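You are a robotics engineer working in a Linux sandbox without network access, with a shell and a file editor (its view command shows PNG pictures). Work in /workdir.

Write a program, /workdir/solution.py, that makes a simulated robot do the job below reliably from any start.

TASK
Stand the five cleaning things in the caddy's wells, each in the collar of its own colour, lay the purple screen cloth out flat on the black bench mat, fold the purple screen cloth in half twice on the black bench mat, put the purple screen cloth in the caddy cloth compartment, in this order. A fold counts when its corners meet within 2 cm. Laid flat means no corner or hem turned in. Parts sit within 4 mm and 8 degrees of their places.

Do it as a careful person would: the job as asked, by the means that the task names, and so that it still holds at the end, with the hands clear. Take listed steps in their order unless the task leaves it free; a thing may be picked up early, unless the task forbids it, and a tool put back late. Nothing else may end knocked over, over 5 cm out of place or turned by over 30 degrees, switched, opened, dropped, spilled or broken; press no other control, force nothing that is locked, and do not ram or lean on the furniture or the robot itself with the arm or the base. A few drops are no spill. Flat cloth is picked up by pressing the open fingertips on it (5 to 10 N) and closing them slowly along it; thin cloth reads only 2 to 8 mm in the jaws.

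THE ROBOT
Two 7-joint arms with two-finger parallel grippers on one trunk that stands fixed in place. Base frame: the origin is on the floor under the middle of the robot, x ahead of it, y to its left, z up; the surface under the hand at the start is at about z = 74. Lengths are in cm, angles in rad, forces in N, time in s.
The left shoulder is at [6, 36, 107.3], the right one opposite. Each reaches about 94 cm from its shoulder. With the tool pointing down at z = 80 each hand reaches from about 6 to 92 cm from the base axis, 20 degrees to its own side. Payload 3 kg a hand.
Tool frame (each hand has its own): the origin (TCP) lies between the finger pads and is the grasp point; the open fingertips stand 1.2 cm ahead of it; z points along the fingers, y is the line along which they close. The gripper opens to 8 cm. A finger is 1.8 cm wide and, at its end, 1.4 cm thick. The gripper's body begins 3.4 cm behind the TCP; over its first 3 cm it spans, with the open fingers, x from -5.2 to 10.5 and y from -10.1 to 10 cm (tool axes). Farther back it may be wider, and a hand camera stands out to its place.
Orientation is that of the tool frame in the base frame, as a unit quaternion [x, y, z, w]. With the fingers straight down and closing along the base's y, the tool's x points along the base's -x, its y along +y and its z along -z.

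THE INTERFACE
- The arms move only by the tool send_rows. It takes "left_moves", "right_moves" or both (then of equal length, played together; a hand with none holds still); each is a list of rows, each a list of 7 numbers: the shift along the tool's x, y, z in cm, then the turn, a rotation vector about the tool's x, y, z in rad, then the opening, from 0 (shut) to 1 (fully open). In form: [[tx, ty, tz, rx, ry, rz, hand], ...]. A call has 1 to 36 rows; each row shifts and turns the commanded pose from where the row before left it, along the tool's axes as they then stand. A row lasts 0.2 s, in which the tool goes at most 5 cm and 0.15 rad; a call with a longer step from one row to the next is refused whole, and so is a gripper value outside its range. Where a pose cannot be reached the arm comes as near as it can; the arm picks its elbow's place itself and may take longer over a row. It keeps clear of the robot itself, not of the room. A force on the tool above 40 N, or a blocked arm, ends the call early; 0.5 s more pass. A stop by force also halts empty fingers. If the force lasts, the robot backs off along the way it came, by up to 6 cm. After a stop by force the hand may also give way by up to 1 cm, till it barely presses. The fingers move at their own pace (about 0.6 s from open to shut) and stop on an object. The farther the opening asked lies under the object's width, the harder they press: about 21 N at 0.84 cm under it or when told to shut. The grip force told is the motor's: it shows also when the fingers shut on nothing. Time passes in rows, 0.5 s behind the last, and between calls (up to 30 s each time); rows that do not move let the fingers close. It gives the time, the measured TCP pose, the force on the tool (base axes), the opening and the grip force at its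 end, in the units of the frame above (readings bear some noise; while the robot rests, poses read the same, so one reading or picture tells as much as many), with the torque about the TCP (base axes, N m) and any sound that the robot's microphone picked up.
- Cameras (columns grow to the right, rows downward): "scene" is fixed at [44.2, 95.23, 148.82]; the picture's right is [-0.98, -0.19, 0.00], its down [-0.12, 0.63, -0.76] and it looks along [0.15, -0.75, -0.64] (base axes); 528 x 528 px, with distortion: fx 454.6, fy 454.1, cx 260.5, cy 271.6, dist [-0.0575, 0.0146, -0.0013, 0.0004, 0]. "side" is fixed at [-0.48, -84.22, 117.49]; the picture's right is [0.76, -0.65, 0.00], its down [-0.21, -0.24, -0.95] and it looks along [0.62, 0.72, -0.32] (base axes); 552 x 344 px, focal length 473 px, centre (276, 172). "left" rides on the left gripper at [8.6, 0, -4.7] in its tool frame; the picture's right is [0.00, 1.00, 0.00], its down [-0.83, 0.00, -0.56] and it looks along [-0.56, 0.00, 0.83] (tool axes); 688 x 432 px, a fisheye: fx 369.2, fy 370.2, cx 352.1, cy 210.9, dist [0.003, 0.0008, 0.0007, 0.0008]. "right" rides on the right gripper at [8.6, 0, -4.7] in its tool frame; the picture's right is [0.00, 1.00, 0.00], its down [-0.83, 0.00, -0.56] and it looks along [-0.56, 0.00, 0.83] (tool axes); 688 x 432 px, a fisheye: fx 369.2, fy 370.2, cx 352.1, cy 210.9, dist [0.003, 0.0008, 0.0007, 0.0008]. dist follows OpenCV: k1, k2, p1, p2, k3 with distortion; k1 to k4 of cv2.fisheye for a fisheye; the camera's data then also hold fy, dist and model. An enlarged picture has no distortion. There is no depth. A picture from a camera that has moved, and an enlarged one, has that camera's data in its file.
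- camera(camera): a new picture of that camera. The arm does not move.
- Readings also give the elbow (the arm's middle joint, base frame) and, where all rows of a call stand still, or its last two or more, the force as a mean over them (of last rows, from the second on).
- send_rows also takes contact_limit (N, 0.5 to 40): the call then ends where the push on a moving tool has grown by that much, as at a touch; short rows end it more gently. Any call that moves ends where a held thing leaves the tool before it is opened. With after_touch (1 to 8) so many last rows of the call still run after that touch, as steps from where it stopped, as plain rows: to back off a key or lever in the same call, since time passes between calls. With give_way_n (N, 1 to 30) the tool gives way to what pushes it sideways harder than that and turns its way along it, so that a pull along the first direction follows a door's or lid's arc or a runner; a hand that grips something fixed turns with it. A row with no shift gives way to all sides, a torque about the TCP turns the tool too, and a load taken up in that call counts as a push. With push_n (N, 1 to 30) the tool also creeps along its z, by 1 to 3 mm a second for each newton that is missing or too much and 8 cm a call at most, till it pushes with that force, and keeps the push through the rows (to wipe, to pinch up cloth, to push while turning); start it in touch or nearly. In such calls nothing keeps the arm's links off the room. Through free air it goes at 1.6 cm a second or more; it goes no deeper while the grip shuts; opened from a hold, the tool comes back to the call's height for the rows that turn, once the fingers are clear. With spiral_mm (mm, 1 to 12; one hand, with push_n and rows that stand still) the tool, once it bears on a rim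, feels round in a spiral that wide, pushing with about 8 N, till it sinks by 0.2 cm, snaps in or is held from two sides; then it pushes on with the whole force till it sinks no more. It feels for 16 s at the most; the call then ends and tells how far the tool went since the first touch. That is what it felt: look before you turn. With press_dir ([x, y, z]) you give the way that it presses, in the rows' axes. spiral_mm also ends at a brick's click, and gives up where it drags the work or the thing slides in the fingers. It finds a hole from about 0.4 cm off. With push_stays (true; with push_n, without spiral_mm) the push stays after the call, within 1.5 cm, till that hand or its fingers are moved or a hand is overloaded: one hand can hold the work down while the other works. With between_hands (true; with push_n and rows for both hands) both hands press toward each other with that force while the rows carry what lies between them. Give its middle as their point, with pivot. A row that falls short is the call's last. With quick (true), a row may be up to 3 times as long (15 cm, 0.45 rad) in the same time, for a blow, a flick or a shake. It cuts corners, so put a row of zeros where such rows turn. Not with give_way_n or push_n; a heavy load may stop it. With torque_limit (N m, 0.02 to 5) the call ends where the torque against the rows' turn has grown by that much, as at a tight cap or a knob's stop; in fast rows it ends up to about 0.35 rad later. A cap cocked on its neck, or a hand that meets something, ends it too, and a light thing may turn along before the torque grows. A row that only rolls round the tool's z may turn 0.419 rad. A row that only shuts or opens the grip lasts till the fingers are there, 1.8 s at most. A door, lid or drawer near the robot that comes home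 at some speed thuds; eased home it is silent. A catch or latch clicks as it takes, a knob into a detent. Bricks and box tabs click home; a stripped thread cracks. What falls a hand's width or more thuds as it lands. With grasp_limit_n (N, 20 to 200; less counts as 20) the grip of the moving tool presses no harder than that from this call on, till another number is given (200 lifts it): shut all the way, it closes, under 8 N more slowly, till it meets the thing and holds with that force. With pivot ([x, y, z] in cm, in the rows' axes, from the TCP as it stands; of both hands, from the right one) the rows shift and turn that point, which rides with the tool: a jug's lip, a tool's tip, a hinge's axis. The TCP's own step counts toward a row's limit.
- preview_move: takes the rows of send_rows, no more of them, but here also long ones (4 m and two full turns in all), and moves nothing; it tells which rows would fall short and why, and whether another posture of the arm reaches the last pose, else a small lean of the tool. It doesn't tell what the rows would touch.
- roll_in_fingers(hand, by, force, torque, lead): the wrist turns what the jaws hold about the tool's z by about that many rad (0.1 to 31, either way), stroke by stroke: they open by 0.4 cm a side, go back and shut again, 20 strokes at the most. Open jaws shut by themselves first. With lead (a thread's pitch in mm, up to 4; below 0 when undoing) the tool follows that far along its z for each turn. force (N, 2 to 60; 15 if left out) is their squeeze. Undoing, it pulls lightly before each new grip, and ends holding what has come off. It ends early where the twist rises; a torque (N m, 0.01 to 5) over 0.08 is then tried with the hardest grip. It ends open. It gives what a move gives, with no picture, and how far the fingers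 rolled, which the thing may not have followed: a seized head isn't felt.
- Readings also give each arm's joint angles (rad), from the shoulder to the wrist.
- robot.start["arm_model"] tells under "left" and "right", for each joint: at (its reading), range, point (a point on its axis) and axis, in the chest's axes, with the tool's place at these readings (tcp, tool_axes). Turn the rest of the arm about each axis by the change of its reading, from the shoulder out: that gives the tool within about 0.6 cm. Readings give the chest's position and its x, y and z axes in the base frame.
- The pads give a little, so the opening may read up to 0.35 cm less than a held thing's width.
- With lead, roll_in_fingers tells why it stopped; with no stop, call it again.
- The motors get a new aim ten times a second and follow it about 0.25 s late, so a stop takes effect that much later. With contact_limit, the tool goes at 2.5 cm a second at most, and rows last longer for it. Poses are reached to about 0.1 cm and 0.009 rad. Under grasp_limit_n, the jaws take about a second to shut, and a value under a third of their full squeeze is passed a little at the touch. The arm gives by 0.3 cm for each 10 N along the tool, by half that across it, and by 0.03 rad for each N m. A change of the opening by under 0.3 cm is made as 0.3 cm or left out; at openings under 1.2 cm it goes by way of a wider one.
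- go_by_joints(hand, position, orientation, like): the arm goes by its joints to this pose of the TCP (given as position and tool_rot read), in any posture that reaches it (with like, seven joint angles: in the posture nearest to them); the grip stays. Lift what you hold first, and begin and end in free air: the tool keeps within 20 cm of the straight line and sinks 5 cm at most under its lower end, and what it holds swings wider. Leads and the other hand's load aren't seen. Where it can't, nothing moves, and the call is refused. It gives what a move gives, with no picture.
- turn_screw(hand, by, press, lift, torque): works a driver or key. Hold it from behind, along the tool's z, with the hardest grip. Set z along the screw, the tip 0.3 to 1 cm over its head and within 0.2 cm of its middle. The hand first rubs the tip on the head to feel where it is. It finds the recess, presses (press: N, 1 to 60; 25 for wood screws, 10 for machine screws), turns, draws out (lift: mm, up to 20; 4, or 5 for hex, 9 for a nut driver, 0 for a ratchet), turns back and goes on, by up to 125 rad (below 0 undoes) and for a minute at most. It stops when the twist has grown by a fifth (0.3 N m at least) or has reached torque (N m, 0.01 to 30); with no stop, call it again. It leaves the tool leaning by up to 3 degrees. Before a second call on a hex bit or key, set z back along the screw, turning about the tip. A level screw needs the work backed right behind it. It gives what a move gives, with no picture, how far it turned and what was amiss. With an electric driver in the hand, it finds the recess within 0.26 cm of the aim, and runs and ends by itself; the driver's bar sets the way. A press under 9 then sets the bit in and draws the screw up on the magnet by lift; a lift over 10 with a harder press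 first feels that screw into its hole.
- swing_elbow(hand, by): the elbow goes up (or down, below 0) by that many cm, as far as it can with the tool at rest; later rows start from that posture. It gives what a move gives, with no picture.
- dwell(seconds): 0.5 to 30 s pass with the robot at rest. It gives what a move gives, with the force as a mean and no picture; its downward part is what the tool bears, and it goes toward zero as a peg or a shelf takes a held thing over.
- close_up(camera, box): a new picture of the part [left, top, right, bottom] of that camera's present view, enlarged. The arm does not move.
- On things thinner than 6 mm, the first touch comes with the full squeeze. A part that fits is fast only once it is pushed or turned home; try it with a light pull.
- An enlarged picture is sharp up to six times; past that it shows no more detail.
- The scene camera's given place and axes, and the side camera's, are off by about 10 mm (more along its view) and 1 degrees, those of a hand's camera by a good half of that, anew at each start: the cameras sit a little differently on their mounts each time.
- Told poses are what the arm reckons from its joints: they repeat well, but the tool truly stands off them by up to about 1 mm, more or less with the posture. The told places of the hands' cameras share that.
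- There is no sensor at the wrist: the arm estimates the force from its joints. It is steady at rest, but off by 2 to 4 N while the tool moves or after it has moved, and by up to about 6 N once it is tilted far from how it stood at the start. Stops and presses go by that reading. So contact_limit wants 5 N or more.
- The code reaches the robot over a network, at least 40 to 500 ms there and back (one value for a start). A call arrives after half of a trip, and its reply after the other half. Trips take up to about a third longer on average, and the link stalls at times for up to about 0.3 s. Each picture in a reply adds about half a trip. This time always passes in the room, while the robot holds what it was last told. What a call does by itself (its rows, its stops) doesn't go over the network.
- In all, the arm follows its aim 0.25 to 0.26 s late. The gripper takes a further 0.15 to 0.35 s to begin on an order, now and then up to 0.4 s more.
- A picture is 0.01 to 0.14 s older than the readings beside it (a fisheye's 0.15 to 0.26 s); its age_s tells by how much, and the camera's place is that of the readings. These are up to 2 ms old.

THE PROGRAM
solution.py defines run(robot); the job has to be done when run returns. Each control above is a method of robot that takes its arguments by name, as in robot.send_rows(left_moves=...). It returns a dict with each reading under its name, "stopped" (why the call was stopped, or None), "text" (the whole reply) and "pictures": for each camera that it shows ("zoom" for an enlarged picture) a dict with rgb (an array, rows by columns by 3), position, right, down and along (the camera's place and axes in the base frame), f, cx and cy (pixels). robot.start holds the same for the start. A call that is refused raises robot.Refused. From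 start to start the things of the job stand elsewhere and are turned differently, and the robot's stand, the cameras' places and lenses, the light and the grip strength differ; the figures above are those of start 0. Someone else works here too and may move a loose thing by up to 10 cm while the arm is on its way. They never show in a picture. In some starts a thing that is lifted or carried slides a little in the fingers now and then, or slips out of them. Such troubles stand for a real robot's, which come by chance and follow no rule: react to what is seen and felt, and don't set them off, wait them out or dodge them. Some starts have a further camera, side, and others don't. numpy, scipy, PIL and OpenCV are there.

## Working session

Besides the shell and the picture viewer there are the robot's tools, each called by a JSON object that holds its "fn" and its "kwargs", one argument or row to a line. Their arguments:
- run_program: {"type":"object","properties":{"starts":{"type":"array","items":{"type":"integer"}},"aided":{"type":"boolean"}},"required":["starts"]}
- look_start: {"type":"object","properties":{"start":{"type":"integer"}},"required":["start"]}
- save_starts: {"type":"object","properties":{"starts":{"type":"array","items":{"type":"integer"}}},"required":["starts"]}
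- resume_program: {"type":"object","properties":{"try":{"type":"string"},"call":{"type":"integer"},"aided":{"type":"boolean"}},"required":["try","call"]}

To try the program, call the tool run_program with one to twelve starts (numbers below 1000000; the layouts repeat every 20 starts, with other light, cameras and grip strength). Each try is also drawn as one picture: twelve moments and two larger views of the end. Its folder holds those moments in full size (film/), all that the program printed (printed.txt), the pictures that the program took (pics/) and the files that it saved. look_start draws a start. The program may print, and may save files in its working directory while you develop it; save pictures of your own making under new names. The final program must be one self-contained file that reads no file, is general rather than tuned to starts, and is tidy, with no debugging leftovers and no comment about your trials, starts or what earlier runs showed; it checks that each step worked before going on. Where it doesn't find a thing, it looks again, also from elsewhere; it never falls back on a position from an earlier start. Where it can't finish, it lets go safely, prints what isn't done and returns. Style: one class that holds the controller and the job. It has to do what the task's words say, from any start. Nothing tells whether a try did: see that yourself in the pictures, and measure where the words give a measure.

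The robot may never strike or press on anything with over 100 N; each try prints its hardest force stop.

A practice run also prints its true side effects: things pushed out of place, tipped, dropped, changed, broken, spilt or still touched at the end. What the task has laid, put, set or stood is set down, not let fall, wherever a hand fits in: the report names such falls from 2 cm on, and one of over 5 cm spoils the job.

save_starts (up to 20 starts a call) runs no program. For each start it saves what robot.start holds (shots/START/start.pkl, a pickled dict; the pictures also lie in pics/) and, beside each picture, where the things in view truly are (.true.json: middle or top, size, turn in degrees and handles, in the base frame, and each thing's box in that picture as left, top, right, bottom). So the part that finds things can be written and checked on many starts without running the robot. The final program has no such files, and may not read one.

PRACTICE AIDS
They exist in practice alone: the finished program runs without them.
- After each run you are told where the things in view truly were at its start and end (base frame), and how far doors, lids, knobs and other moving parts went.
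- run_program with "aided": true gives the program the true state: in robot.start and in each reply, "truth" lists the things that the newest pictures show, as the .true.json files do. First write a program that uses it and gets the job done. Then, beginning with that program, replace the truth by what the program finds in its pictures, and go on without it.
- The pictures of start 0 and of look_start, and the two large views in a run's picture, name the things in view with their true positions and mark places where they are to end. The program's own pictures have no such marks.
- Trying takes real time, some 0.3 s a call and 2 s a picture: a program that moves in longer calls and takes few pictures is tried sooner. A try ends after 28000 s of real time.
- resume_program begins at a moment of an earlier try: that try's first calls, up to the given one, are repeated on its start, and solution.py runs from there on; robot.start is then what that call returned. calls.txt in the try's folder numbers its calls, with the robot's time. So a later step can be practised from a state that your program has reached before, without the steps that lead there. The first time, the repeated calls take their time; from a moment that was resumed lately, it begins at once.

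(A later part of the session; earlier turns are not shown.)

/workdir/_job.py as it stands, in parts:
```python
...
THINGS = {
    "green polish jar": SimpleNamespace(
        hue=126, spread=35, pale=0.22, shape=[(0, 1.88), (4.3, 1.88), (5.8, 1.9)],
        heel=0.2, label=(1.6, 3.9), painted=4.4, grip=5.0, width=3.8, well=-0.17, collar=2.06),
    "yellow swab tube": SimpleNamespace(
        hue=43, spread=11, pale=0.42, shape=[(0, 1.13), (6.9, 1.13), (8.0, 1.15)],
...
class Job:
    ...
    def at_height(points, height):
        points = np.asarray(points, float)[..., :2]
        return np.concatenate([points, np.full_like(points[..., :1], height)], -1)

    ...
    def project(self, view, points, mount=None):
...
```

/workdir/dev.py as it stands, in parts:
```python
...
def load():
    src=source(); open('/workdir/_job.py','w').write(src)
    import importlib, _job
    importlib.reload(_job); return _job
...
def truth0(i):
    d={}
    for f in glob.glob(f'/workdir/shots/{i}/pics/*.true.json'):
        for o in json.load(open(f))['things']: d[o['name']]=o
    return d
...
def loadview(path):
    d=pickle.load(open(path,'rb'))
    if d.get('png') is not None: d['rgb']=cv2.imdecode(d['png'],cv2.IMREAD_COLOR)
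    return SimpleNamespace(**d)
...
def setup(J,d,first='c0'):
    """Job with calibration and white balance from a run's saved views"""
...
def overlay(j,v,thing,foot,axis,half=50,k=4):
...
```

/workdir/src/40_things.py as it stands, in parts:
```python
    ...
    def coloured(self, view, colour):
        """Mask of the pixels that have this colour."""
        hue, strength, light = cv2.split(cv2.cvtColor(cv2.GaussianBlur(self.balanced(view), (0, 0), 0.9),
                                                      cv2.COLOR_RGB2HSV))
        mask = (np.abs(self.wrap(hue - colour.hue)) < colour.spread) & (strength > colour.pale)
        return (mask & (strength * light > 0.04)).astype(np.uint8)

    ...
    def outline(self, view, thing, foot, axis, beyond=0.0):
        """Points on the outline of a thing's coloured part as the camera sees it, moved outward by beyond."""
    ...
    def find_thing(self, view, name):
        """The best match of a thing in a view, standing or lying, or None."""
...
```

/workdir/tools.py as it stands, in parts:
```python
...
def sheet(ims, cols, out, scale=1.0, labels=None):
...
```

{"fn": "run_program", "kwargs": {
  "starts": [0,3,6],
  "aided": true
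}}

```text
start 0: the program ran to its end; ended at 297 s after 170 calls; force stops 0; side effects: none; picture: runs/010_start0/film.png
truly, at the start (base frame, cm): blue screen spray middle [46.2, -47.1, 79.5], turned -112.0 degrees; red screen brush middle [45.6, 38.8, 78.5], turned -114.0 degrees; green polish jar middle [47.3, 32.2, 76.9], turned 23.0 degrees; yellow swab tube middle [47.9, -37.4, 78.0], turned 66.0 degrees; orange dust blower middle [80.0, -42.7, 79.2], turned -68.0 degrees; purple screen cloth middle [64.8, -40.8, 76.1], its own corners [[56.8, -34.7, 76.5], [64.1, -39.6, 74.1], [70.8, -41.8, 74.1], [63.9, -32.5, 74.1]], 19% lying open; black bench mat top [66.5, -4.0, 74.0], turned -90.0 degrees; caddy cloth compartment top [62.6, 38.5, 74.5], turned 90.0 degrees; screen care caddy middle [65.2, 38.5, 75.5], turned -90.0 degrees
truly, at the end (base frame, cm): blue screen spray middle [75.1, 45.9, 80.0], turned -113.0 degrees; red screen brush middle [75.1, 42.1, 79.0], turned -99.0 degrees; green polish jar middle [47.3, 32.2, 76.9], turned 23.0 degrees; yellow swab tube middle [75.1, 34.2, 78.5], turned 126.0 degrees; orange dust blower middle [75.2, 30.7, 79.7], turned -68.0 degrees; purple screen cloth middle [64.8, -40.8, 76.1], its own corners [[56.8, -34.7, 76.5], [64.1, -39.6, 74.1], [70.8, -41.8, 74.1], [63.9, -32.5, 74.1]], 19% lying open; black bench mat top [66.5, -4.0, 74.0], turned -90.0 degrees; caddy cloth compartment top [62.6, 38.5, 74.5], turned 90.0 degrees; caddy leaflet middle [89.5, 47.3, 87.3], turned -91.0 degrees; screen care caddy middle [65.2, 38.5, 75.5], turned -90.0 degrees; grey replacement remote middle [53.7, 60.5, 74.9], turned 2.0 degrees; red tape gun middle [61.0, 71.1, 76.9], turned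 0.0 degrees

start 3: the program ran to its end; ended at 311 s after 153 calls; force stops 0; side effects: none; picture: runs/010_start3/film.png
truly, at the start (base frame, cm): blue screen spray middle [52.3, -22.3, 79.5], turned 48.0 degrees; red screen brush middle [54.4, 56.0, 78.5], turned -82.0 degrees; green polish jar middle [53.0, 45.2, 76.9], turned -123.0 degrees; yellow swab tube middle [55.7, -29.6, 78.0], turned 136.0 degrees; orange dust blower middle [80.6, -28.7, 79.2], turned 29.0 degrees; purple screen cloth middle [70.9, -33.5, 75.9], its own corners [[67.1, -23.6, 76.6], [70.9, -31.4, 74.1], [77.2, -35.2, 74.1], [69.5, -25.7, 77.5]], 21% lying open; black bench mat top [71.4, 11.0, 74.0], turned -90.0 degrees; caddy cloth compartment top [67.6, 53.5, 74.5], turned 90.0 degrees; screen care caddy middle [70.2, 53.5, 75.5], turned -90.0 degrees
truly, at the end (base frame, cm): blue screen spray middle [80.0, 60.9, 80.0], turned 46.0 degrees; red screen brush middle [80.0, 57.0, 79.0], turned -82.0 degrees; green polish jar middle [80.1, 53.2, 77.4], turned -152.0 degrees; yellow swab tube middle [80.0, 49.2, 78.5], turned 46.0 degrees; orange dust blower middle [80.0, 45.7, 79.7], turned 30.0 degrees; purple screen cloth middle [70.9, -33.5, 75.9], its own corners [[67.1, -23.6, 76.6], [70.9, -31.4, 74.1], [77.2, -35.2, 74.1], [69.5, -25.7, 77.5]], 21% lying open; black bench mat top [71.4, 11.0, 74.0], turned -90.0 degrees; caddy cloth compartment top [67.5, 53.5, 74.5], turned 90.0 degrees; caddy leaflet middle [94.6, 64.0, 87.3], turned -90.0 degrees; screen care caddy middle [70.1, 53.5, 75.5], turned -90.0 degrees; grey replacement remote middle [58.7, 75.5, 74.9], turned 2.0 degrees; red tape gun middle [66.0, 86.1, 76.9], turned 0.0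 degrees; green signal board middle [63.2, -64.0, 76.3], turned 0.0 degrees

start 6: the program ran to its end; ended at 338 s after 198 calls; force stops 0; side effects: none; picture: runs/010_start6/film.png
truly, at the start (base frame, cm): blue screen spray middle [41.9, -36.0, 79.5], turned -177.0 degrees; red screen brush middle [41.7, 42.8, 78.5], turned -81.0 degrees; green polish jar middle [38.6, 28.2, 76.9], turned -177.0 degrees; yellow swab tube middle [40.5, -48.4, 78.0], turned 146.0 degrees; orange dust blower middle [89.0, -40.8, 79.2], turned -153.0 degrees; purple screen cloth middle [59.6, -49.7, 75.7], its own corners [[55.7, -39.7, 76.6], [58.5, -48.1, 74.1], [64.8, -50.8, 74.1], [61.3, -42.2, 74.4]], 22% lying open; black bench mat top [61.5, -4.0, 74.0], turned -90.0 degrees; caddy cloth compartment top [57.6, 38.5, 74.5], turned 90.0 degrees; screen care caddy middle [60.2, 38.5, 75.5], turned -90.0 degrees
truly, at the end (base frame, cm): blue screen spray middle [70.1, 46.0, 80.0], turned -116.0 degrees; red screen brush middle [70.2, 42.1, 79.0], turned -51.0 degrees; green polish jar middle [70.2, 38.3, 77.4], turned 93.0 degrees; yellow swab tube middle [70.2, 34.3, 78.5], turned 146.0 degrees; orange dust blower middle [89.0, -40.8, 79.2], turned -153.0 degrees; purple screen cloth middle [59.6, -49.7, 75.7], its own corners [[55.7, -39.7, 76.6], [58.5, -48.1, 74.1], [64.8, -50.8, 74.1], [61.3, -42.2, 74.4]], 22% lying open; black bench mat top [61.5, -4.0, 74.0], turned -90.0 degrees; caddy cloth compartment top [57.6, 38.5, 74.5], turned 90.0 degrees; caddy leaflet middle [84.7, 49.0, 87.3], turned -90.0 degrees; screen care caddy middle [60.2, 38.5, 75.5], turned -90.0 degrees; grey replacement remote middle [48.7, 60.5, 74.9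], turned 2.0 degrees; red tape gun middle [56.0, 71.1, 76.9], turned 0.0 degrees
```

```bash
cd /workdir && tail -n 70 runs/010*/log.txt | cut -c1-220
```

```text
==> runs/010_start0/log.txt <==
[38 t52]   -> None w 6.2 F 0.1 tcp [47.57, 31.35, 89.67] ([47.3, 32.2, 76.9], 0, [74.0, 79.8])
[38 t52] SEARCH green polish jar [47.6, 31.32, 74.0]
[40 t55] PICK left green polish jar (45, 32) [47.61, 31.33, 74.0]
[42 t58]   -> None w 6.2 F 0.1 tcp [47.59, 31.33, 89.76] ([47.3, 32.2, 76.9], 0, [74.0, 79.8])
[42 t58] SEARCH green polish jar [47.61, 31.33, 74.0]
[46 t65] PICK left green polish jar (45, 32) [47.32, 32.18, 74.0]
[48 t69]   -> None w 6.2 F 0.0 tcp [47.4, 32.18, 89.67] ([47.3, 32.2, 76.9], 0, [74.0, 79.8])
[48 t69] SEARCH green polish jar [47.32, 32.18, 74.0]
[50 t72] PICK left green polish jar (45, 32) [47.59, 31.29, 74.0]
[52 t75]   -> None w 6.2 F 0.1 tcp [47.53, 31.36, 89.74] ([47.3, 32.2, 76.9], 0, [74.0, 79.8])
[52 t75] SEARCH green polish jar [47.59, 31.29, 74.0]
[54 t79] PICK left green polish jar (45, 32) [47.57, 31.37, 74.0]
[56 t82]   -> None w 6.2 F 0.1 tcp [47.59, 31.42, 89.69] ([47.3, 32.2, 76.9], 0, [74.0, 79.8])
[56 t82] SEARCH green polish jar [47.57, 31.37, 74.0]
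[58 t85] PICK left green polish jar (45, 32) [47.57, 31.28, 74.0]
[60 t88]   -> None w 6.2 F 0.0 tcp [47.54, 31.41, 89.67] ([47.3, 32.2, 76.9], 0, [74.0, 79.8])
[60 t88] SEARCH green polish jar [47.57, 31.28, 74.0]
[62 t92] PICK left green polish jar (45, 32) [47.6, 31.37, 74.0]
[64 t95]   -> None w 6.2 F 0.2 tcp [47.59, 31.41, 89.65] ([47.3, 32.2, 76.9], 0, [74.0, 79.8])
[64 t95] PICK right yellow swab tube (-60, 8) [48.04, -37.36, 74.0]
[73 t110]   -> [1.04, 0.03, 7.57] w 2.21 F 21.0 tcp [47.98, -37.44, 81.64] ([47.9, -37.4, 78.0], 0, [74.0, 82.0])
[73 t110] SETDOWN yellow swab tube
[76 t117]   grip True moved [0.11, 0.01, -0.05] axis [0.01, -0.01, 1.0] centre [49.59, 14.0, 79.63] w 2.21 ([49.5, 14.0, 79.6], 0, [75.6, 83.6])
[77 t120] STOP stopped in row 10 (right hand): the force on the tool changed by as much as was asked; the commanded pose now lies on the row's li
[77 t120]   lower True [49.6, 14.0, 81.63] [-1.3, -0.1, 2.2]
[79 t123] PICK left yellow swab tube (0, 8) [49.53, 14.01, 74.0]
[87 t138]   -> [1.04, -0.01, 7.57] w 2.23 F 21.3 tcp [49.66, 14.1, 81.64] ([49.5, 14.1, 78.0], 0, [74.0, 82.0])
[90 t143]   caddy True [65.32, 38.53, 0.13]
[90 t143]   grip True moved [0.17, 0.03, -0.07] axis [0.02, -0.0, 1.0] centre [75.06, 34.3, 81.97] w 2.23 ([75.0, 34.2, 81.9], 0, [77.9, 85.9])
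[94 t149]   lower False [75.34, 34.26, 84.0] [-0.5, 1.0, 1.3]
[95 t152] STOP stopped in row 12 (left hand): the force on the tool changed by as much as was asked; the commanded pose now lies on the row's lin
[95 t152]   lower True [75.38, 34.26, 82.16] [-0.7, 0.4, 1.7]
[97 t156] INSERT yellow swab tube True
[97 t156] PICK left red screen brush (-15, 8) [45.66, 38.92, 74.0]
[104 t168]   -> [1.07, -0.07, 7.6] w 1.99 F 21.0 tcp [45.73, 38.81, 81.67] ([45.6, 38.8, 78.5], 0, [74.0, 83.0])
[107 t173]   caddy True [65.36, 38.54, 0.26]
[107 t173]   grip True moved [0.12, -0.01, -0.11] axis [0.0, 0.02, 1.0] centre [75.07, 42.16, 82.73] w 1.99 ([75.1, 42.1, 82.6], 1, [78.1, 87.1])
[109 t177]   lower False [75.31, 42.29, 83.92] [0.0, -0.2, 1.0]
[110 t180] STOP stopped in row 12 (left hand): the force on the tool changed by as much as was asked; the commanded pose now lies on the row's lin
[110 t180]   lower True [75.39, 42.24, 82.22] [-0.6, 1.5, 0.3]
[112 t183] INSERT red screen brush True
[112 t183] PICK right orange dust blower (0, 8) [80.55, -43.5, 74.0]
[120 t196]   -> [1.28, 0.03, 9.09] w 0.78 F 20.9 tcp [80.04, -42.74, 83.18] ([80.0, -42.7, 79.2], 0, [74.0, 84.4])
[120 t196] SETDOWN orange dust blower
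[123 t204]   grip True moved [0.01, 0.02, -0.0] axis [-0.0, -0.01, 1.0] centre [49.51, 13.95, 80.94] w 0.78 ([49.5, 14.0, 81.0], 0, [75.8, 86.2])
[124 t207] STOP stopped in row 11 (right hand): the force on the tool changed by as much as was asked; the commanded pose now lies on the row's li
[124 t207]   lower True [49.52, 13.93, 83.19] [-2.4, 1.1, -0.9]
[126 t210] PICK left orange dust blower (0, 8) [49.53, 14.01, 74.0]
[133 t224]   -> [1.31, -0.0, 9.08] w 0.8 F 21.5 tcp [49.48, 13.98, 83.17] ([49.3, 14.0, 79.2], 0, [74.0, 84.4])
[136 t231]   caddy True [65.35, 38.47, 0.25]
[136 t231]   grip True moved [0.4, 0.01, 0.03] axis [0.05, 0.01, 1.0] centre [75.24, 30.7, 83.03] w 0.8 ([75.3, 30.6, 83.1], 1, [77.9, 88.3])
[138 t235]   lower False [75.64, 30.78, 85.65] [0.1, 0.9, 1.2]
[139 t238] STOP stopped in row 13 (left hand): the force on the tool changed by as much as was asked; the commanded pose now lies on the row's lin
[139 t238]   lower True [75.66, 30.79, 83.76] [0.4, 0.5, 0.8]
[141 t241] INSERT orange dust blower True
[141 t241] PICK right blue screen spray (0, 8) [46.3, -47.15, 74.0]
[149 t254]   -> [1.32, 0.07, 9.75] w 1.82 F 21.2 tcp [46.31, -47.19, 83.84] ([46.2, -47.1, 79.5], 0, [74.0, 85.0])
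[149 t254] SETDOWN blue screen spray
[152 t261]   grip True moved [-0.01, 0.03, 0.0] axis [-0.01, -0.01, 1.0] centre [49.78, 13.86, 81.38] w 1.82 ([49.7, 13.9, 81.4], 1, [75.9, 86.9])
[153 t263] STOP stopped in row 4 (right hand): the force on the tool changed by as much as was asked; the commanded pose now lies on the row's lin
[153 t263]   lower True [49.77, 13.78, 85.31] [-1.8, 2.0, -0.7]
[155 t266] PICK left blue screen spray (0, 8) [49.53, 14.01, 74.0]
[162 t279]   -> [1.39, -0.01, 9.74] w 1.83 F 21.0 tcp [49.88, 14.0, 83.84] ([49.7, 13.9, 79.5], 0, [74.0, 85.0])
[165 t286]   caddy True [65.32, 38.53, 0.24]
[165 t286]   grip True moved [0.01, 0.02, -0.02] axis [-0.0, 0.01, 1.0] centre [75.25, 45.87, 83.34] w 1.83 ([75.2, 45.8, 83.3], 1, [77.8, 88.8])
[167 t291]   lower False [75.19, 45.95, 86.21] [0.2, 1.3, 0.0]
[168 t294] STOP stopped in row 12 (left hand): the force on the tool changed by as much as was asked; the commanded pose now lies on the row's lin
[168 t294]   lower True [75.2, 45.93, 84.38] [0.1, 0.1, 0.3]
[170 t297] INSERT blue screen spray True
[170 t297] END

==> runs/010_start3/log.txt <==
[15 t18] [71.32, 11.03, -0.03]
[17 t23]   caddy True [70.08, 53.45, -0.01]
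[17 t23] SEARCH green polish jar [51.34, 53.04]
[22 t34] SEARCH yellow swab tube [51.3, -30.96]
[25 t40] PICK left green polish jar (30, 8) [52.97, 45.25, 74.0]
[35 t57]   -> [0.69, 0.02, 4.93] w 3.69 F 37.1 tcp [53.01, 45.17, 78.98] ([53.1, 45.2, 76.9], 0, [74.0, 79.8])
[38 t63]   caddy True [70.09, 53.4, 0.05]
[38 t63]   grip True moved [-0.23, -0.04, 0.15] axis [-0.03, 0.0, 1.0] centre [80.13, 53.24, 80.77] w 3.69 ([80.1, 53.3, 80.9], 4, [77.8, 84.0])
[42 t70]   lower False [79.79, 53.27, 81.53] [2.7, -2.0, 0.5]
[43 t73] STOP stopped in row 13 (left hand): the force on the tool changed by as much as was asked; the commanded pose now lies on the row's lin
[43 t73]   lower True [79.86, 53.24, 79.61] [5.0, -0.4, -0.5]
[45 t77] INSERT green polish jar True
[45 t77] PICK right yellow swab tube (90, 8) [55.57, -29.62, 74.0]
[52 t92]   -> [1.02, 0.02, 7.51] w 2.21 F 36.8 tcp [55.56, -29.58, 81.58] ([55.6, -29.6, 78.0], 0, [74.0, 82.0])
[52 t92] SETDOWN yellow swab tube
[55 t101]   grip True moved [0.13, -0.02, 0.29] axis [0.0, 0.0, 1.0] centre [54.31, 13.07, 79.19] w 2.18 ([54.4, 13.1, 79.2], 0, [75.2, 83.3])
[56 t104] STOP stopped in row 9 (right hand): the force on the tool changed by as much as was asked; the commanded pose now lies on the row's lin
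[56 t104]   lower True [54.3, 13.06, 81.83] [0.4, 0.0, 1.6]
[58 t108] PICK left yellow swab tube (0, 8) [54.32, 13.04, 74.0]
[66 t125]   -> [1.08, 0.06, 7.49] w 2.21 F 36.4 tcp [54.34, 13.01, 81.57] ([54.3, 13.1, 78.0], 0, [74.0, 82.0])
[69 t133]   caddy True [70.07, 53.4, -0.12]
[69 t133]   grip True moved [0.07, -0.03, 0.07] axis [0.02, -0.01, 1.0] centre [80.05, 49.11, 82.05] w 2.21 ([80.1, 49.1, 82.1], 1, [78.1, 86.1])
[73 t140]   lower False [80.08, 49.08, 84.04] [0.2, -0.5, -0.5]
[74 t144] STOP stopped in row 13 (left hand): the force on the tool changed by as much as was asked; the commanded pose now lies on the row's lin
[74 t144]   lower True [80.05, 49.15, 82.11] [1.1, 0.9, 0.4]
[76 t148] INSERT yellow swab tube True
[76 t148] PICK left red screen brush (0, 8) [54.28, 55.93, 74.0]
[82 t159]   -> [1.1, -0.06, 7.68] w 1.92 F 36.7 tcp [54.29, 55.95, 81.76] ([54.4, 56.0, 78.5], 0, [74.0, 83.0])
[85 t165]   caddy True [70.09, 53.42, 0.0]
[85 t165]   grip True moved [-0.02, -0.04, -0.04] axis [-0.01, 0.01, 1.0] centre [80.0, 57.01, 82.63] w 1.92 ([80.1, 57.0, 82.6], 0, [78.1, 87.1])
[87 t170]   lower False [79.96, 57.11, 84.09] [0.5, -0.4, -1.7]
[88 t173] STOP stopped in row 13 (left hand): the force on the tool changed by as much as was asked; the commanded pose now lies on the row's lin
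[88 t173]   lower True [80.03, 57.13, 82.27] [1.7, 0.8, -0.8]
[90 t177] INSERT red screen brush True
[90 t177] PICK right orange dust blower (0, 8) [80.48, -28.58, 74.0]
[98 t192]   -> [1.29, -0.03, 9.11] w 0.75 F 37.3 tcp [80.49, -28.56, 83.2] ([80.6, -28.6, 79.2], 1, [74.0, 84.4])
[98 t192] SETDOWN orange dust blower
[101 t200]   grip True moved [-0.02, -0.0, 0.09] axis [-0.01, 0.0, 1.0] centre [54.22, 13.02, 80.77] w 0.75 ([54.4, 13.0, 80.9], 0, [75.6, 86.1])
[102 t203] STOP stopped in row 10 (right hand): the force on the tool changed by as much as was asked; the commanded pose now lies on the row's li
[102 t203]   lower True [54.23, 12.99, 83.19] [1.1, -1.0, 1.6]
[104 t207] PICK left orange dust blower (0, 8) [54.32, 13.04, 74.0]
[112 t223]   -> [1.29, 0.04, 9.1] w 0.75 F 37.5 tcp [54.29, 12.96, 83.19] ([54.3, 13.0, 79.2], 1, [74.0, 84.4])
[115 t232]   caddy True [70.13, 53.41, -0.01]
[115 t232]   grip True moved [-0.01, 0.05, -0.02] axis [-0.01, -0.01, 1.0] centre [79.81, 45.7, 83.32] w 0.75 ([79.9, 45.7, 83.4], 1, [78.1, 88.6])
[119 t239]   lower False [80.0, 45.51, 85.59] [0.0, 0.2, 0.2]
[120 t242] STOP stopped in row 13 (left hand): the force on the tool changed by as much as was asked; the commanded pose now lies on the row's lin
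[120 t242]   lower True [80.03, 45.56, 83.69] [1.2, 0.8, -0.4]
[122 t246] INSERT orange dust blower True
[122 t246] PICK right blue screen spray (0, 8) [52.19, -22.25, 74.0]
[130 t260]   -> [1.32, 0.0, 9.7] w 1.82 F 37.0 tcp [52.22, -22.28, 83.79] ([52.3, -22.3, 79.5], 0, [74.0, 85.0])
[130 t260] SETDOWN blue screen spray
[133 t266]   grip True moved [0.04, 0.03, 0.32] axis [-0.01, -0.0, 1.0] centre [54.31, 13.0, 80.72] w 1.82 ([54.4, 13.0, 80.8], 0, [75.3, 86.3])
[134 t269] STOP stopped in row 9 (right hand): the force on the tool changed by as much as was asked; the commanded pose now lies on the row's lin
[134 t269]   lower True [54.43, 12.95, 84.09] [1.1, 0.0, 1.1]
[136 t273] PICK left blue screen spray (0, 8) [54.32, 13.04, 74.0]
[143 t287]   -> [1.35, 0.09, 9.72] w 1.82 F 36.9 tcp [54.42, 12.97, 83.81] ([54.5, 13.0, 79.5], 0, [74.0, 85.0])
[146 t297]   caddy True [70.02, 53.56, -0.34]
[146 t297]   grip True moved [0.04, 0.02, 0.09] axis [0.0, -0.01, 1.0] centre [80.15, 60.67, 83.48] w 1.82 ([80.2, 60.7, 83.5], 0, [78.0, 89.1])
[150 t304]   lower False [80.01, 60.8, 86.33] [1.5, 0.1, -1.0]
[151 t307] STOP stopped in row 13 (left hand): the force on the tool changed by as much as was asked; the commanded pose now lies on the row's lin
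[151 t307]   lower True [80.03, 60.79, 84.33] [-0.1, 0.7, -0.1]
[153 t311] INSERT blue screen spray True
[153 t311] END

==> runs/010_start6/log.txt <==
[35 t57]   grip True moved [0.11, -0.1, 0.04] axis [0.03, 0.0, 1.0] centre [70.11, 38.26, 80.96] w 3.74 ([70.0, 38.2, 81.0], 0, [78.1, 83.9])
[37 t62]   lower False [70.19, 38.39, 81.46] [-0.2, 0.2, 0.6]
[38 t65] STOP stopped in row 13 (left hand): the force on the tool changed by as much as was asked; the commanded pose now lies on the row's lin
[38 t65]   lower True [70.22, 38.4, 79.54] [0.5, -0.2, -0.1]
[40 t69] INSERT green polish jar True
[40 t69] PICK right yellow swab tube (0, 8) [40.59, -48.47, 74.0]
[48 t82]   -> [1.06, 0.07, 7.53] w 2.22 F 23.3 tcp [40.57, -48.49, 81.6] ([40.5, -48.5, 78.0], 1, [74.0, 82.0])
[48 t82] SETDOWN yellow swab tube
[51 t93]   grip True moved [0.11, 0.02, -0.14] axis [0.01, -0.01, 1.0] centre [44.34, 13.94, 79.67] w 2.22 ([44.3, 13.9, 79.6], 1, [75.5, 83.6])
[52 t96] STOP stopped in row 10 (right hand): the force on the tool changed by as much as was asked; the commanded pose now lies on the row's li
[52 t96]   lower True [44.38, 13.94, 81.62] [0.6, -0.7, 0.9]
[54 t100] PICK left yellow swab tube (0, 8) [44.58, 14.04, 74.0]
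[62 t114]   -> [1.08, 0.06, 7.53] w 2.22 F 22.6 tcp [44.37, 13.95, 81.61] ([44.3, 14.0, 78.0], 1, [74.0, 82.0])
[65 t120]   caddy True [60.34, 38.52, -0.07]
[65 t120]   grip True moved [0.08, 0.02, -0.1] axis [0.02, -0.02, 1.0] centre [70.18, 34.22, 82.05] w 2.22 ([70.1, 34.2, 82.0], 1, [78.0, 86.0])
[67 t125]   lower False [70.27, 34.16, 83.91] [1.6, 0.7, -0.4]
[68 t128] STOP stopped in row 11 (left hand): the force on the tool changed by as much as was asked; the commanded pose now lies on the row's lin
[68 t128]   lower True [70.34, 34.18, 82.1] [1.1, 0.6, 1.8]
[70 t131] INSERT yellow swab tube True
[70 t131] PICK left red screen brush (-30, 8) [41.79, 42.9, 74.0]
[77 t142]   -> [1.13, -0.08, 7.63] w 2.0 F 22.9 tcp [41.85, 42.78, 81.71] ([41.7, 42.8, 78.5], 0, [74.0, 83.0])
[80 t148]   caddy True [60.29, 38.56, 0.2]
[80 t148]   grip True moved [0.13, 0.01, -0.07] axis [0.01, 0.01, 1.0] centre [70.06, 42.15, 82.55] w 1.96 ([70.0, 42.1, 82.5], 1, [77.9, 87.0])
[82 t153]   lower False [70.38, 42.26, 84.09] [2.5, 1.6, -0.3]
[83 t156] STOP stopped in row 11 (left hand): the force on the tool changed by as much as was asked; the commanded pose now lies on the row's lin
[83 t156]   lower True [70.4, 42.29, 82.26] [-0.6, 1.5, 0.0]
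[85 t159] INSERT red screen brush True
[85 t159] PICK right orange dust blower (0, 32) [89.44, -40.84, 74.0]
[93 t174]   -> None w 3.26 F 0.1 tcp [89.07, -40.78, 89.61] ([89.0, -40.8, 79.2], 0, [74.0, 84.4])
[93 t174] PICK right orange dust blower (0, 32) [89.12, -40.84, 74.0]
[100 t182]   -> None w 3.26 F 0.1 tcp [89.06, -40.73, 89.79] ([89.0, -40.8, 79.2], 0, [74.0, 84.4])
[100 t182] PICK right orange dust blower (0, 32) [89.08, -40.84, 74.0]
[107 t191]   -> None w 3.26 F 0.0 tcp [89.16, -40.68, 89.7] ([89.0, -40.8, 79.2], 0, [74.0, 84.4])
[107 t191] PICK right orange dust blower (0, 32) [89.09, -40.81, 74.0]
[114 t200]   -> None w 3.26 F 0.1 tcp [89.13, -40.86, 89.75] ([89.0, -40.8, 79.2], 0, [74.0, 84.4])
[114 t200] PICK right orange dust blower (0, 32) [89.08, -40.82, 74.0]
[121 t209]   -> None w 3.26 F 0.0 tcp [89.14, -40.8, 89.71] ([89.0, -40.8, 79.2], 0, [74.0, 84.4])
[121 t209] PICK right orange dust blower (0, 32) [89.1, -40.82, 74.0]
[128 t217]   -> None w 3.26 F 0.1 tcp [89.21, -40.83, 89.72] ([89.0, -40.8, 79.2], 0, [74.0, 84.4])
[128 t217] PICK right orange dust blower (0, 32) [89.1, -40.82, 74.0]
[135 t226]   -> None w 3.26 F 0.1 tcp [89.05, -40.8, 89.62] ([89.0, -40.8, 79.2], 0, [74.0, 84.4])
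[135 t226] PICK right orange dust blower (0, 32) [89.07, -40.81, 74.0]
[142 t235]   -> None w 3.26 F 0.1 tcp [89.05, -40.79, 89.66] ([89.0, -40.8, 79.2], 0, [74.0, 84.4])
[142 t235] PICK right orange dust blower (0, 32) [89.07, -40.83, 74.0]
[149 t243]   -> None w 3.26 F 0.1 tcp [89.0, -40.8, 89.67] ([89.0, -40.8, 79.2], 0, [74.0, 84.4])
[149 t243] PICK right orange dust blower (0, 32) [89.06, -40.82, 74.0]
[156 t252]   -> None w 3.26 F 0.0 tcp [89.14, -40.82, 89.7] ([89.0, -40.8, 79.2], 0, [74.0, 84.4])
[156 t252] PICK right blue screen spray (-60, 8) [41.99, -35.96, 74.0]
[162 t263]   -> [1.4, -0.07, 9.68] w 1.81 F 22.6 tcp [41.98, -36.14, 83.78] ([41.9, -36.0, 79.5], 0, [74.0, 85.0])
[162 t263] SETDOWN blue screen spray
[165 t269]   grip True moved [0.06, -0.06, -0.11] axis [0.01, 0.01, 1.0] centre [44.72, 14.05, 81.09] w 1.81 ([44.7, 14.0, 81.0], 1, [75.5, 86.5])
[166 t272] STOP stopped in row 10 (right hand): the force on the tool changed by as much as was asked; the commanded pose now lies on the row's li
[166 t272]   lower True [44.87, 14.14, 83.79] [0.1, -0.3, 1.6]
[168 t276] PICK left blue screen spray (0, 8) [44.58, 14.04, 74.0]
[175 t289]   -> [1.29, 0.14, 9.75] w 1.81 F 23.7 tcp [44.67, 13.88, 83.83] ([44.6, 13.9, 79.5], 0, [74.0, 85.0])
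[178 t297]   caddy False [60.29, 38.56, 0.2]
[178 t297] INSERT blue screen spray False
[178 t297] SETDOWN blue screen spray
[181 t304]   grip True moved [0.04, -0.0, -0.16] axis [-0.0, -0.01, 1.0] centre [44.55, 13.99, 81.05] w 1.81 ([44.5, 14.0, 80.9], 1, [75.4, 86.5])
[182 t308] STOP stopped in row 10 (left hand): the force on the tool changed by as much as was asked; the commanded pose now lies on the row's lin
[182 t308]   lower True [44.61, 13.88, 83.82] [-0.3, 0.5, 1.1]
[184 t311] PICK left blue screen spray (0, 8) [44.58, 14.04, 74.0]
[190 t320]   -> [1.34, 0.06, 9.73] w 1.81 F 22.8 tcp [44.6, 13.98, 83.82] ([44.5, 14.0, 79.5], 0, [74.0, 85.0])
[193 t328]   caddy True [60.31, 38.56, 0.26]
[193 t328]   grip True moved [0.12, -0.04, -0.07] axis [0.01, -0.0, 1.0] centre [70.24, 45.84, 83.71] w 1.81 ([70.2, 45.8, 83.7], 0, [78.2, 89.2])
[195 t332]   lower False [70.22, 45.98, 86.22] [-2.1, 0.3, -2.1]
[196 t335] STOP stopped in row 11 (left hand): the force on the tool changed by as much as was asked; the commanded pose now lies on the row's lin
[196 t335]   lower True [70.22, 45.99, 84.31] [0.6, 2.9, -0.3]
[198 t338] INSERT blue screen spray True
[198 t338] END
```

```bash
cd /workdir && cat > t1.py <<'E'
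from dev import *
from tools import *
J=load()
ims=[];lab=[]
for d,ks,n in (('runs/010_start0',(38,40,42),'green polish jar'),('runs/010_start6',(88,89,90,91,98,178),'orange dust blower')):
    j=setup(J,d); T=truth0(int(d.split('start')[-1]))
    for k in ks:
      for f in glob.glob(d+f'/v{k:03d}*.pkl'):
        v=loadview(f); ims.append(v.rgb); lab.append(f.split('start')[-1][:-4])
        r=j.find_thing(v,n)
        if r: print(lab[-1],n[:6],r.standing,np.round(r.foot[:2]-T[n]['centre'][:2],1),round(r.score,2))
sheet(ims,3,'v/a.png',0.7,lab)
E
python3 t1.py
```

```text
0/v040_left green  True [ 0.3 -0.9] 0.51
6/v088_right orange True [ 0.1 -0. ] 0.77
```

View /workdir/v/a.png

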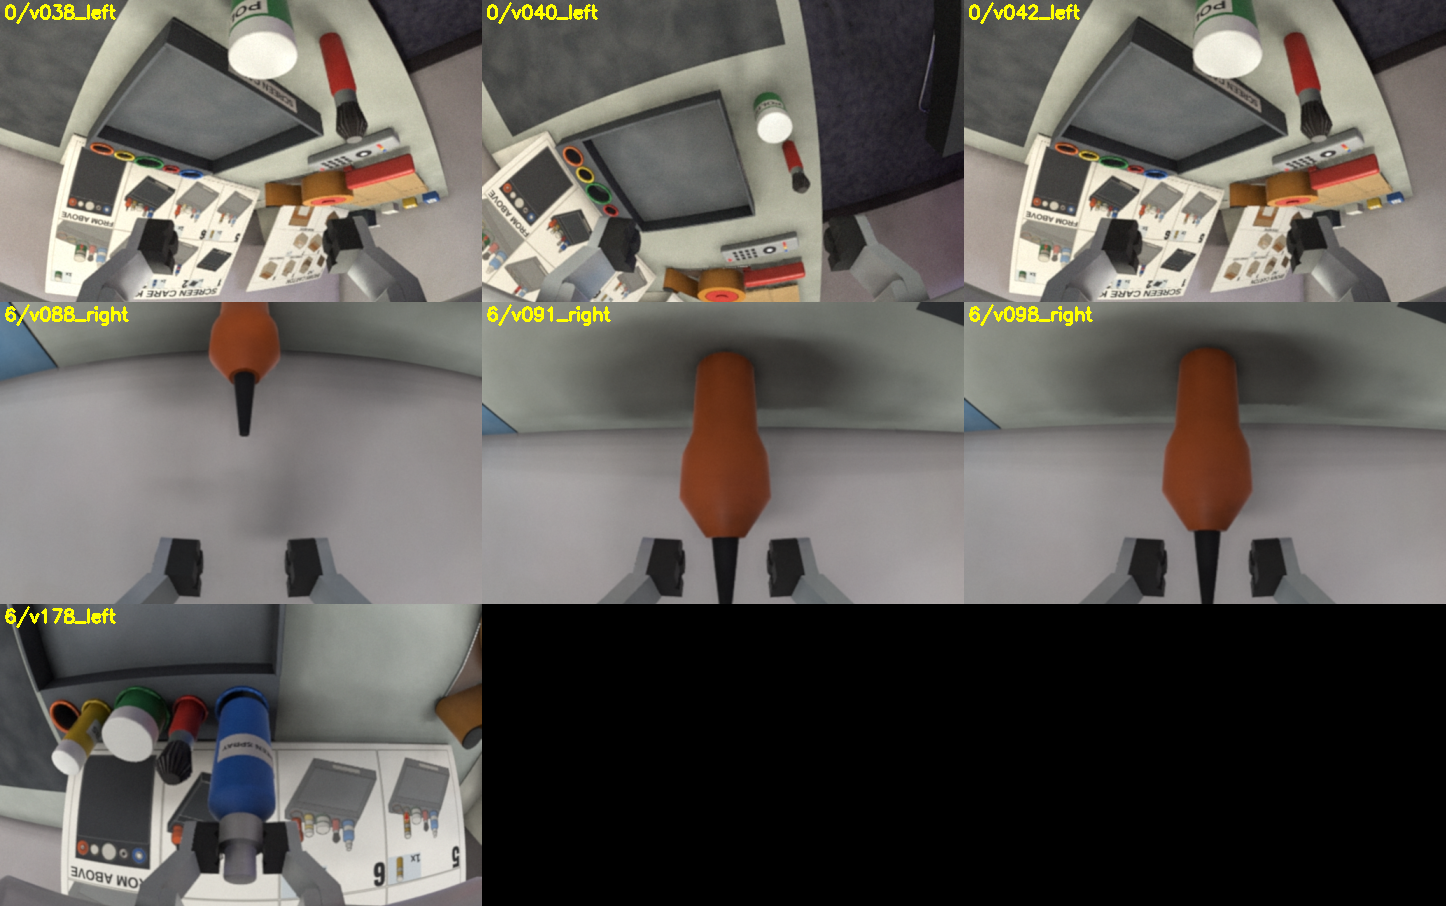

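```bash
cd /workdir && cat > t1.py <<'E'
from dev import *
from tools import *
J=load()
ims=[];lab=[]
n='green polish jar'; th=J.THINGS[n]
for d,ks in (('runs/010_start0',(20,40,46)),('runs/010_start6',(20,22,25,27))):
    j=setup(J,d); T=truth0(int(d.split('start')[-1]))
    for k in ks:
      for f in glob.glob(d+f'/v{k:03d}_left.pkl'):
        v=loadview(f); foot=j.at_height(T[n]['centre'],74)
        ims.append(overlay(j,v,th,foot,J.UP,35)); lab.append(f.split('start')[-1][:-4])
        m=j.coloured(v,th); u=j.project(v,j.outline(v,th,foot,J.UP)); c=u.mean(0); half=max(35,0.65*np.ptp(u,axis=0).max()); k=360/(2*half)
        ims.append(cv2.warpAffine(m*255,np.array([[k,0,(half-c[0])*k],[0,k,(half-c[1])*k]]),(360,360))); lab.append('')
        r=j.find_thing(v,n)
        if r: print(lab[-2],n[:6],r.standing,np.round(r.foot[:2]-T[n]['centre'][:2],1),round(r.score,2))
sheet(ims,4,'v/a.png',0.7,lab)
E
python3 t1.py
```

```text
0/v020_left green  True [0. 0.] 0.7
0/v040_left green  True [ 0.3 -0.9] 0.51
0/v046_left green  True [ 0. -0.] 0.68
6/v022_left green  True [0.1 0. ] 0.9
```

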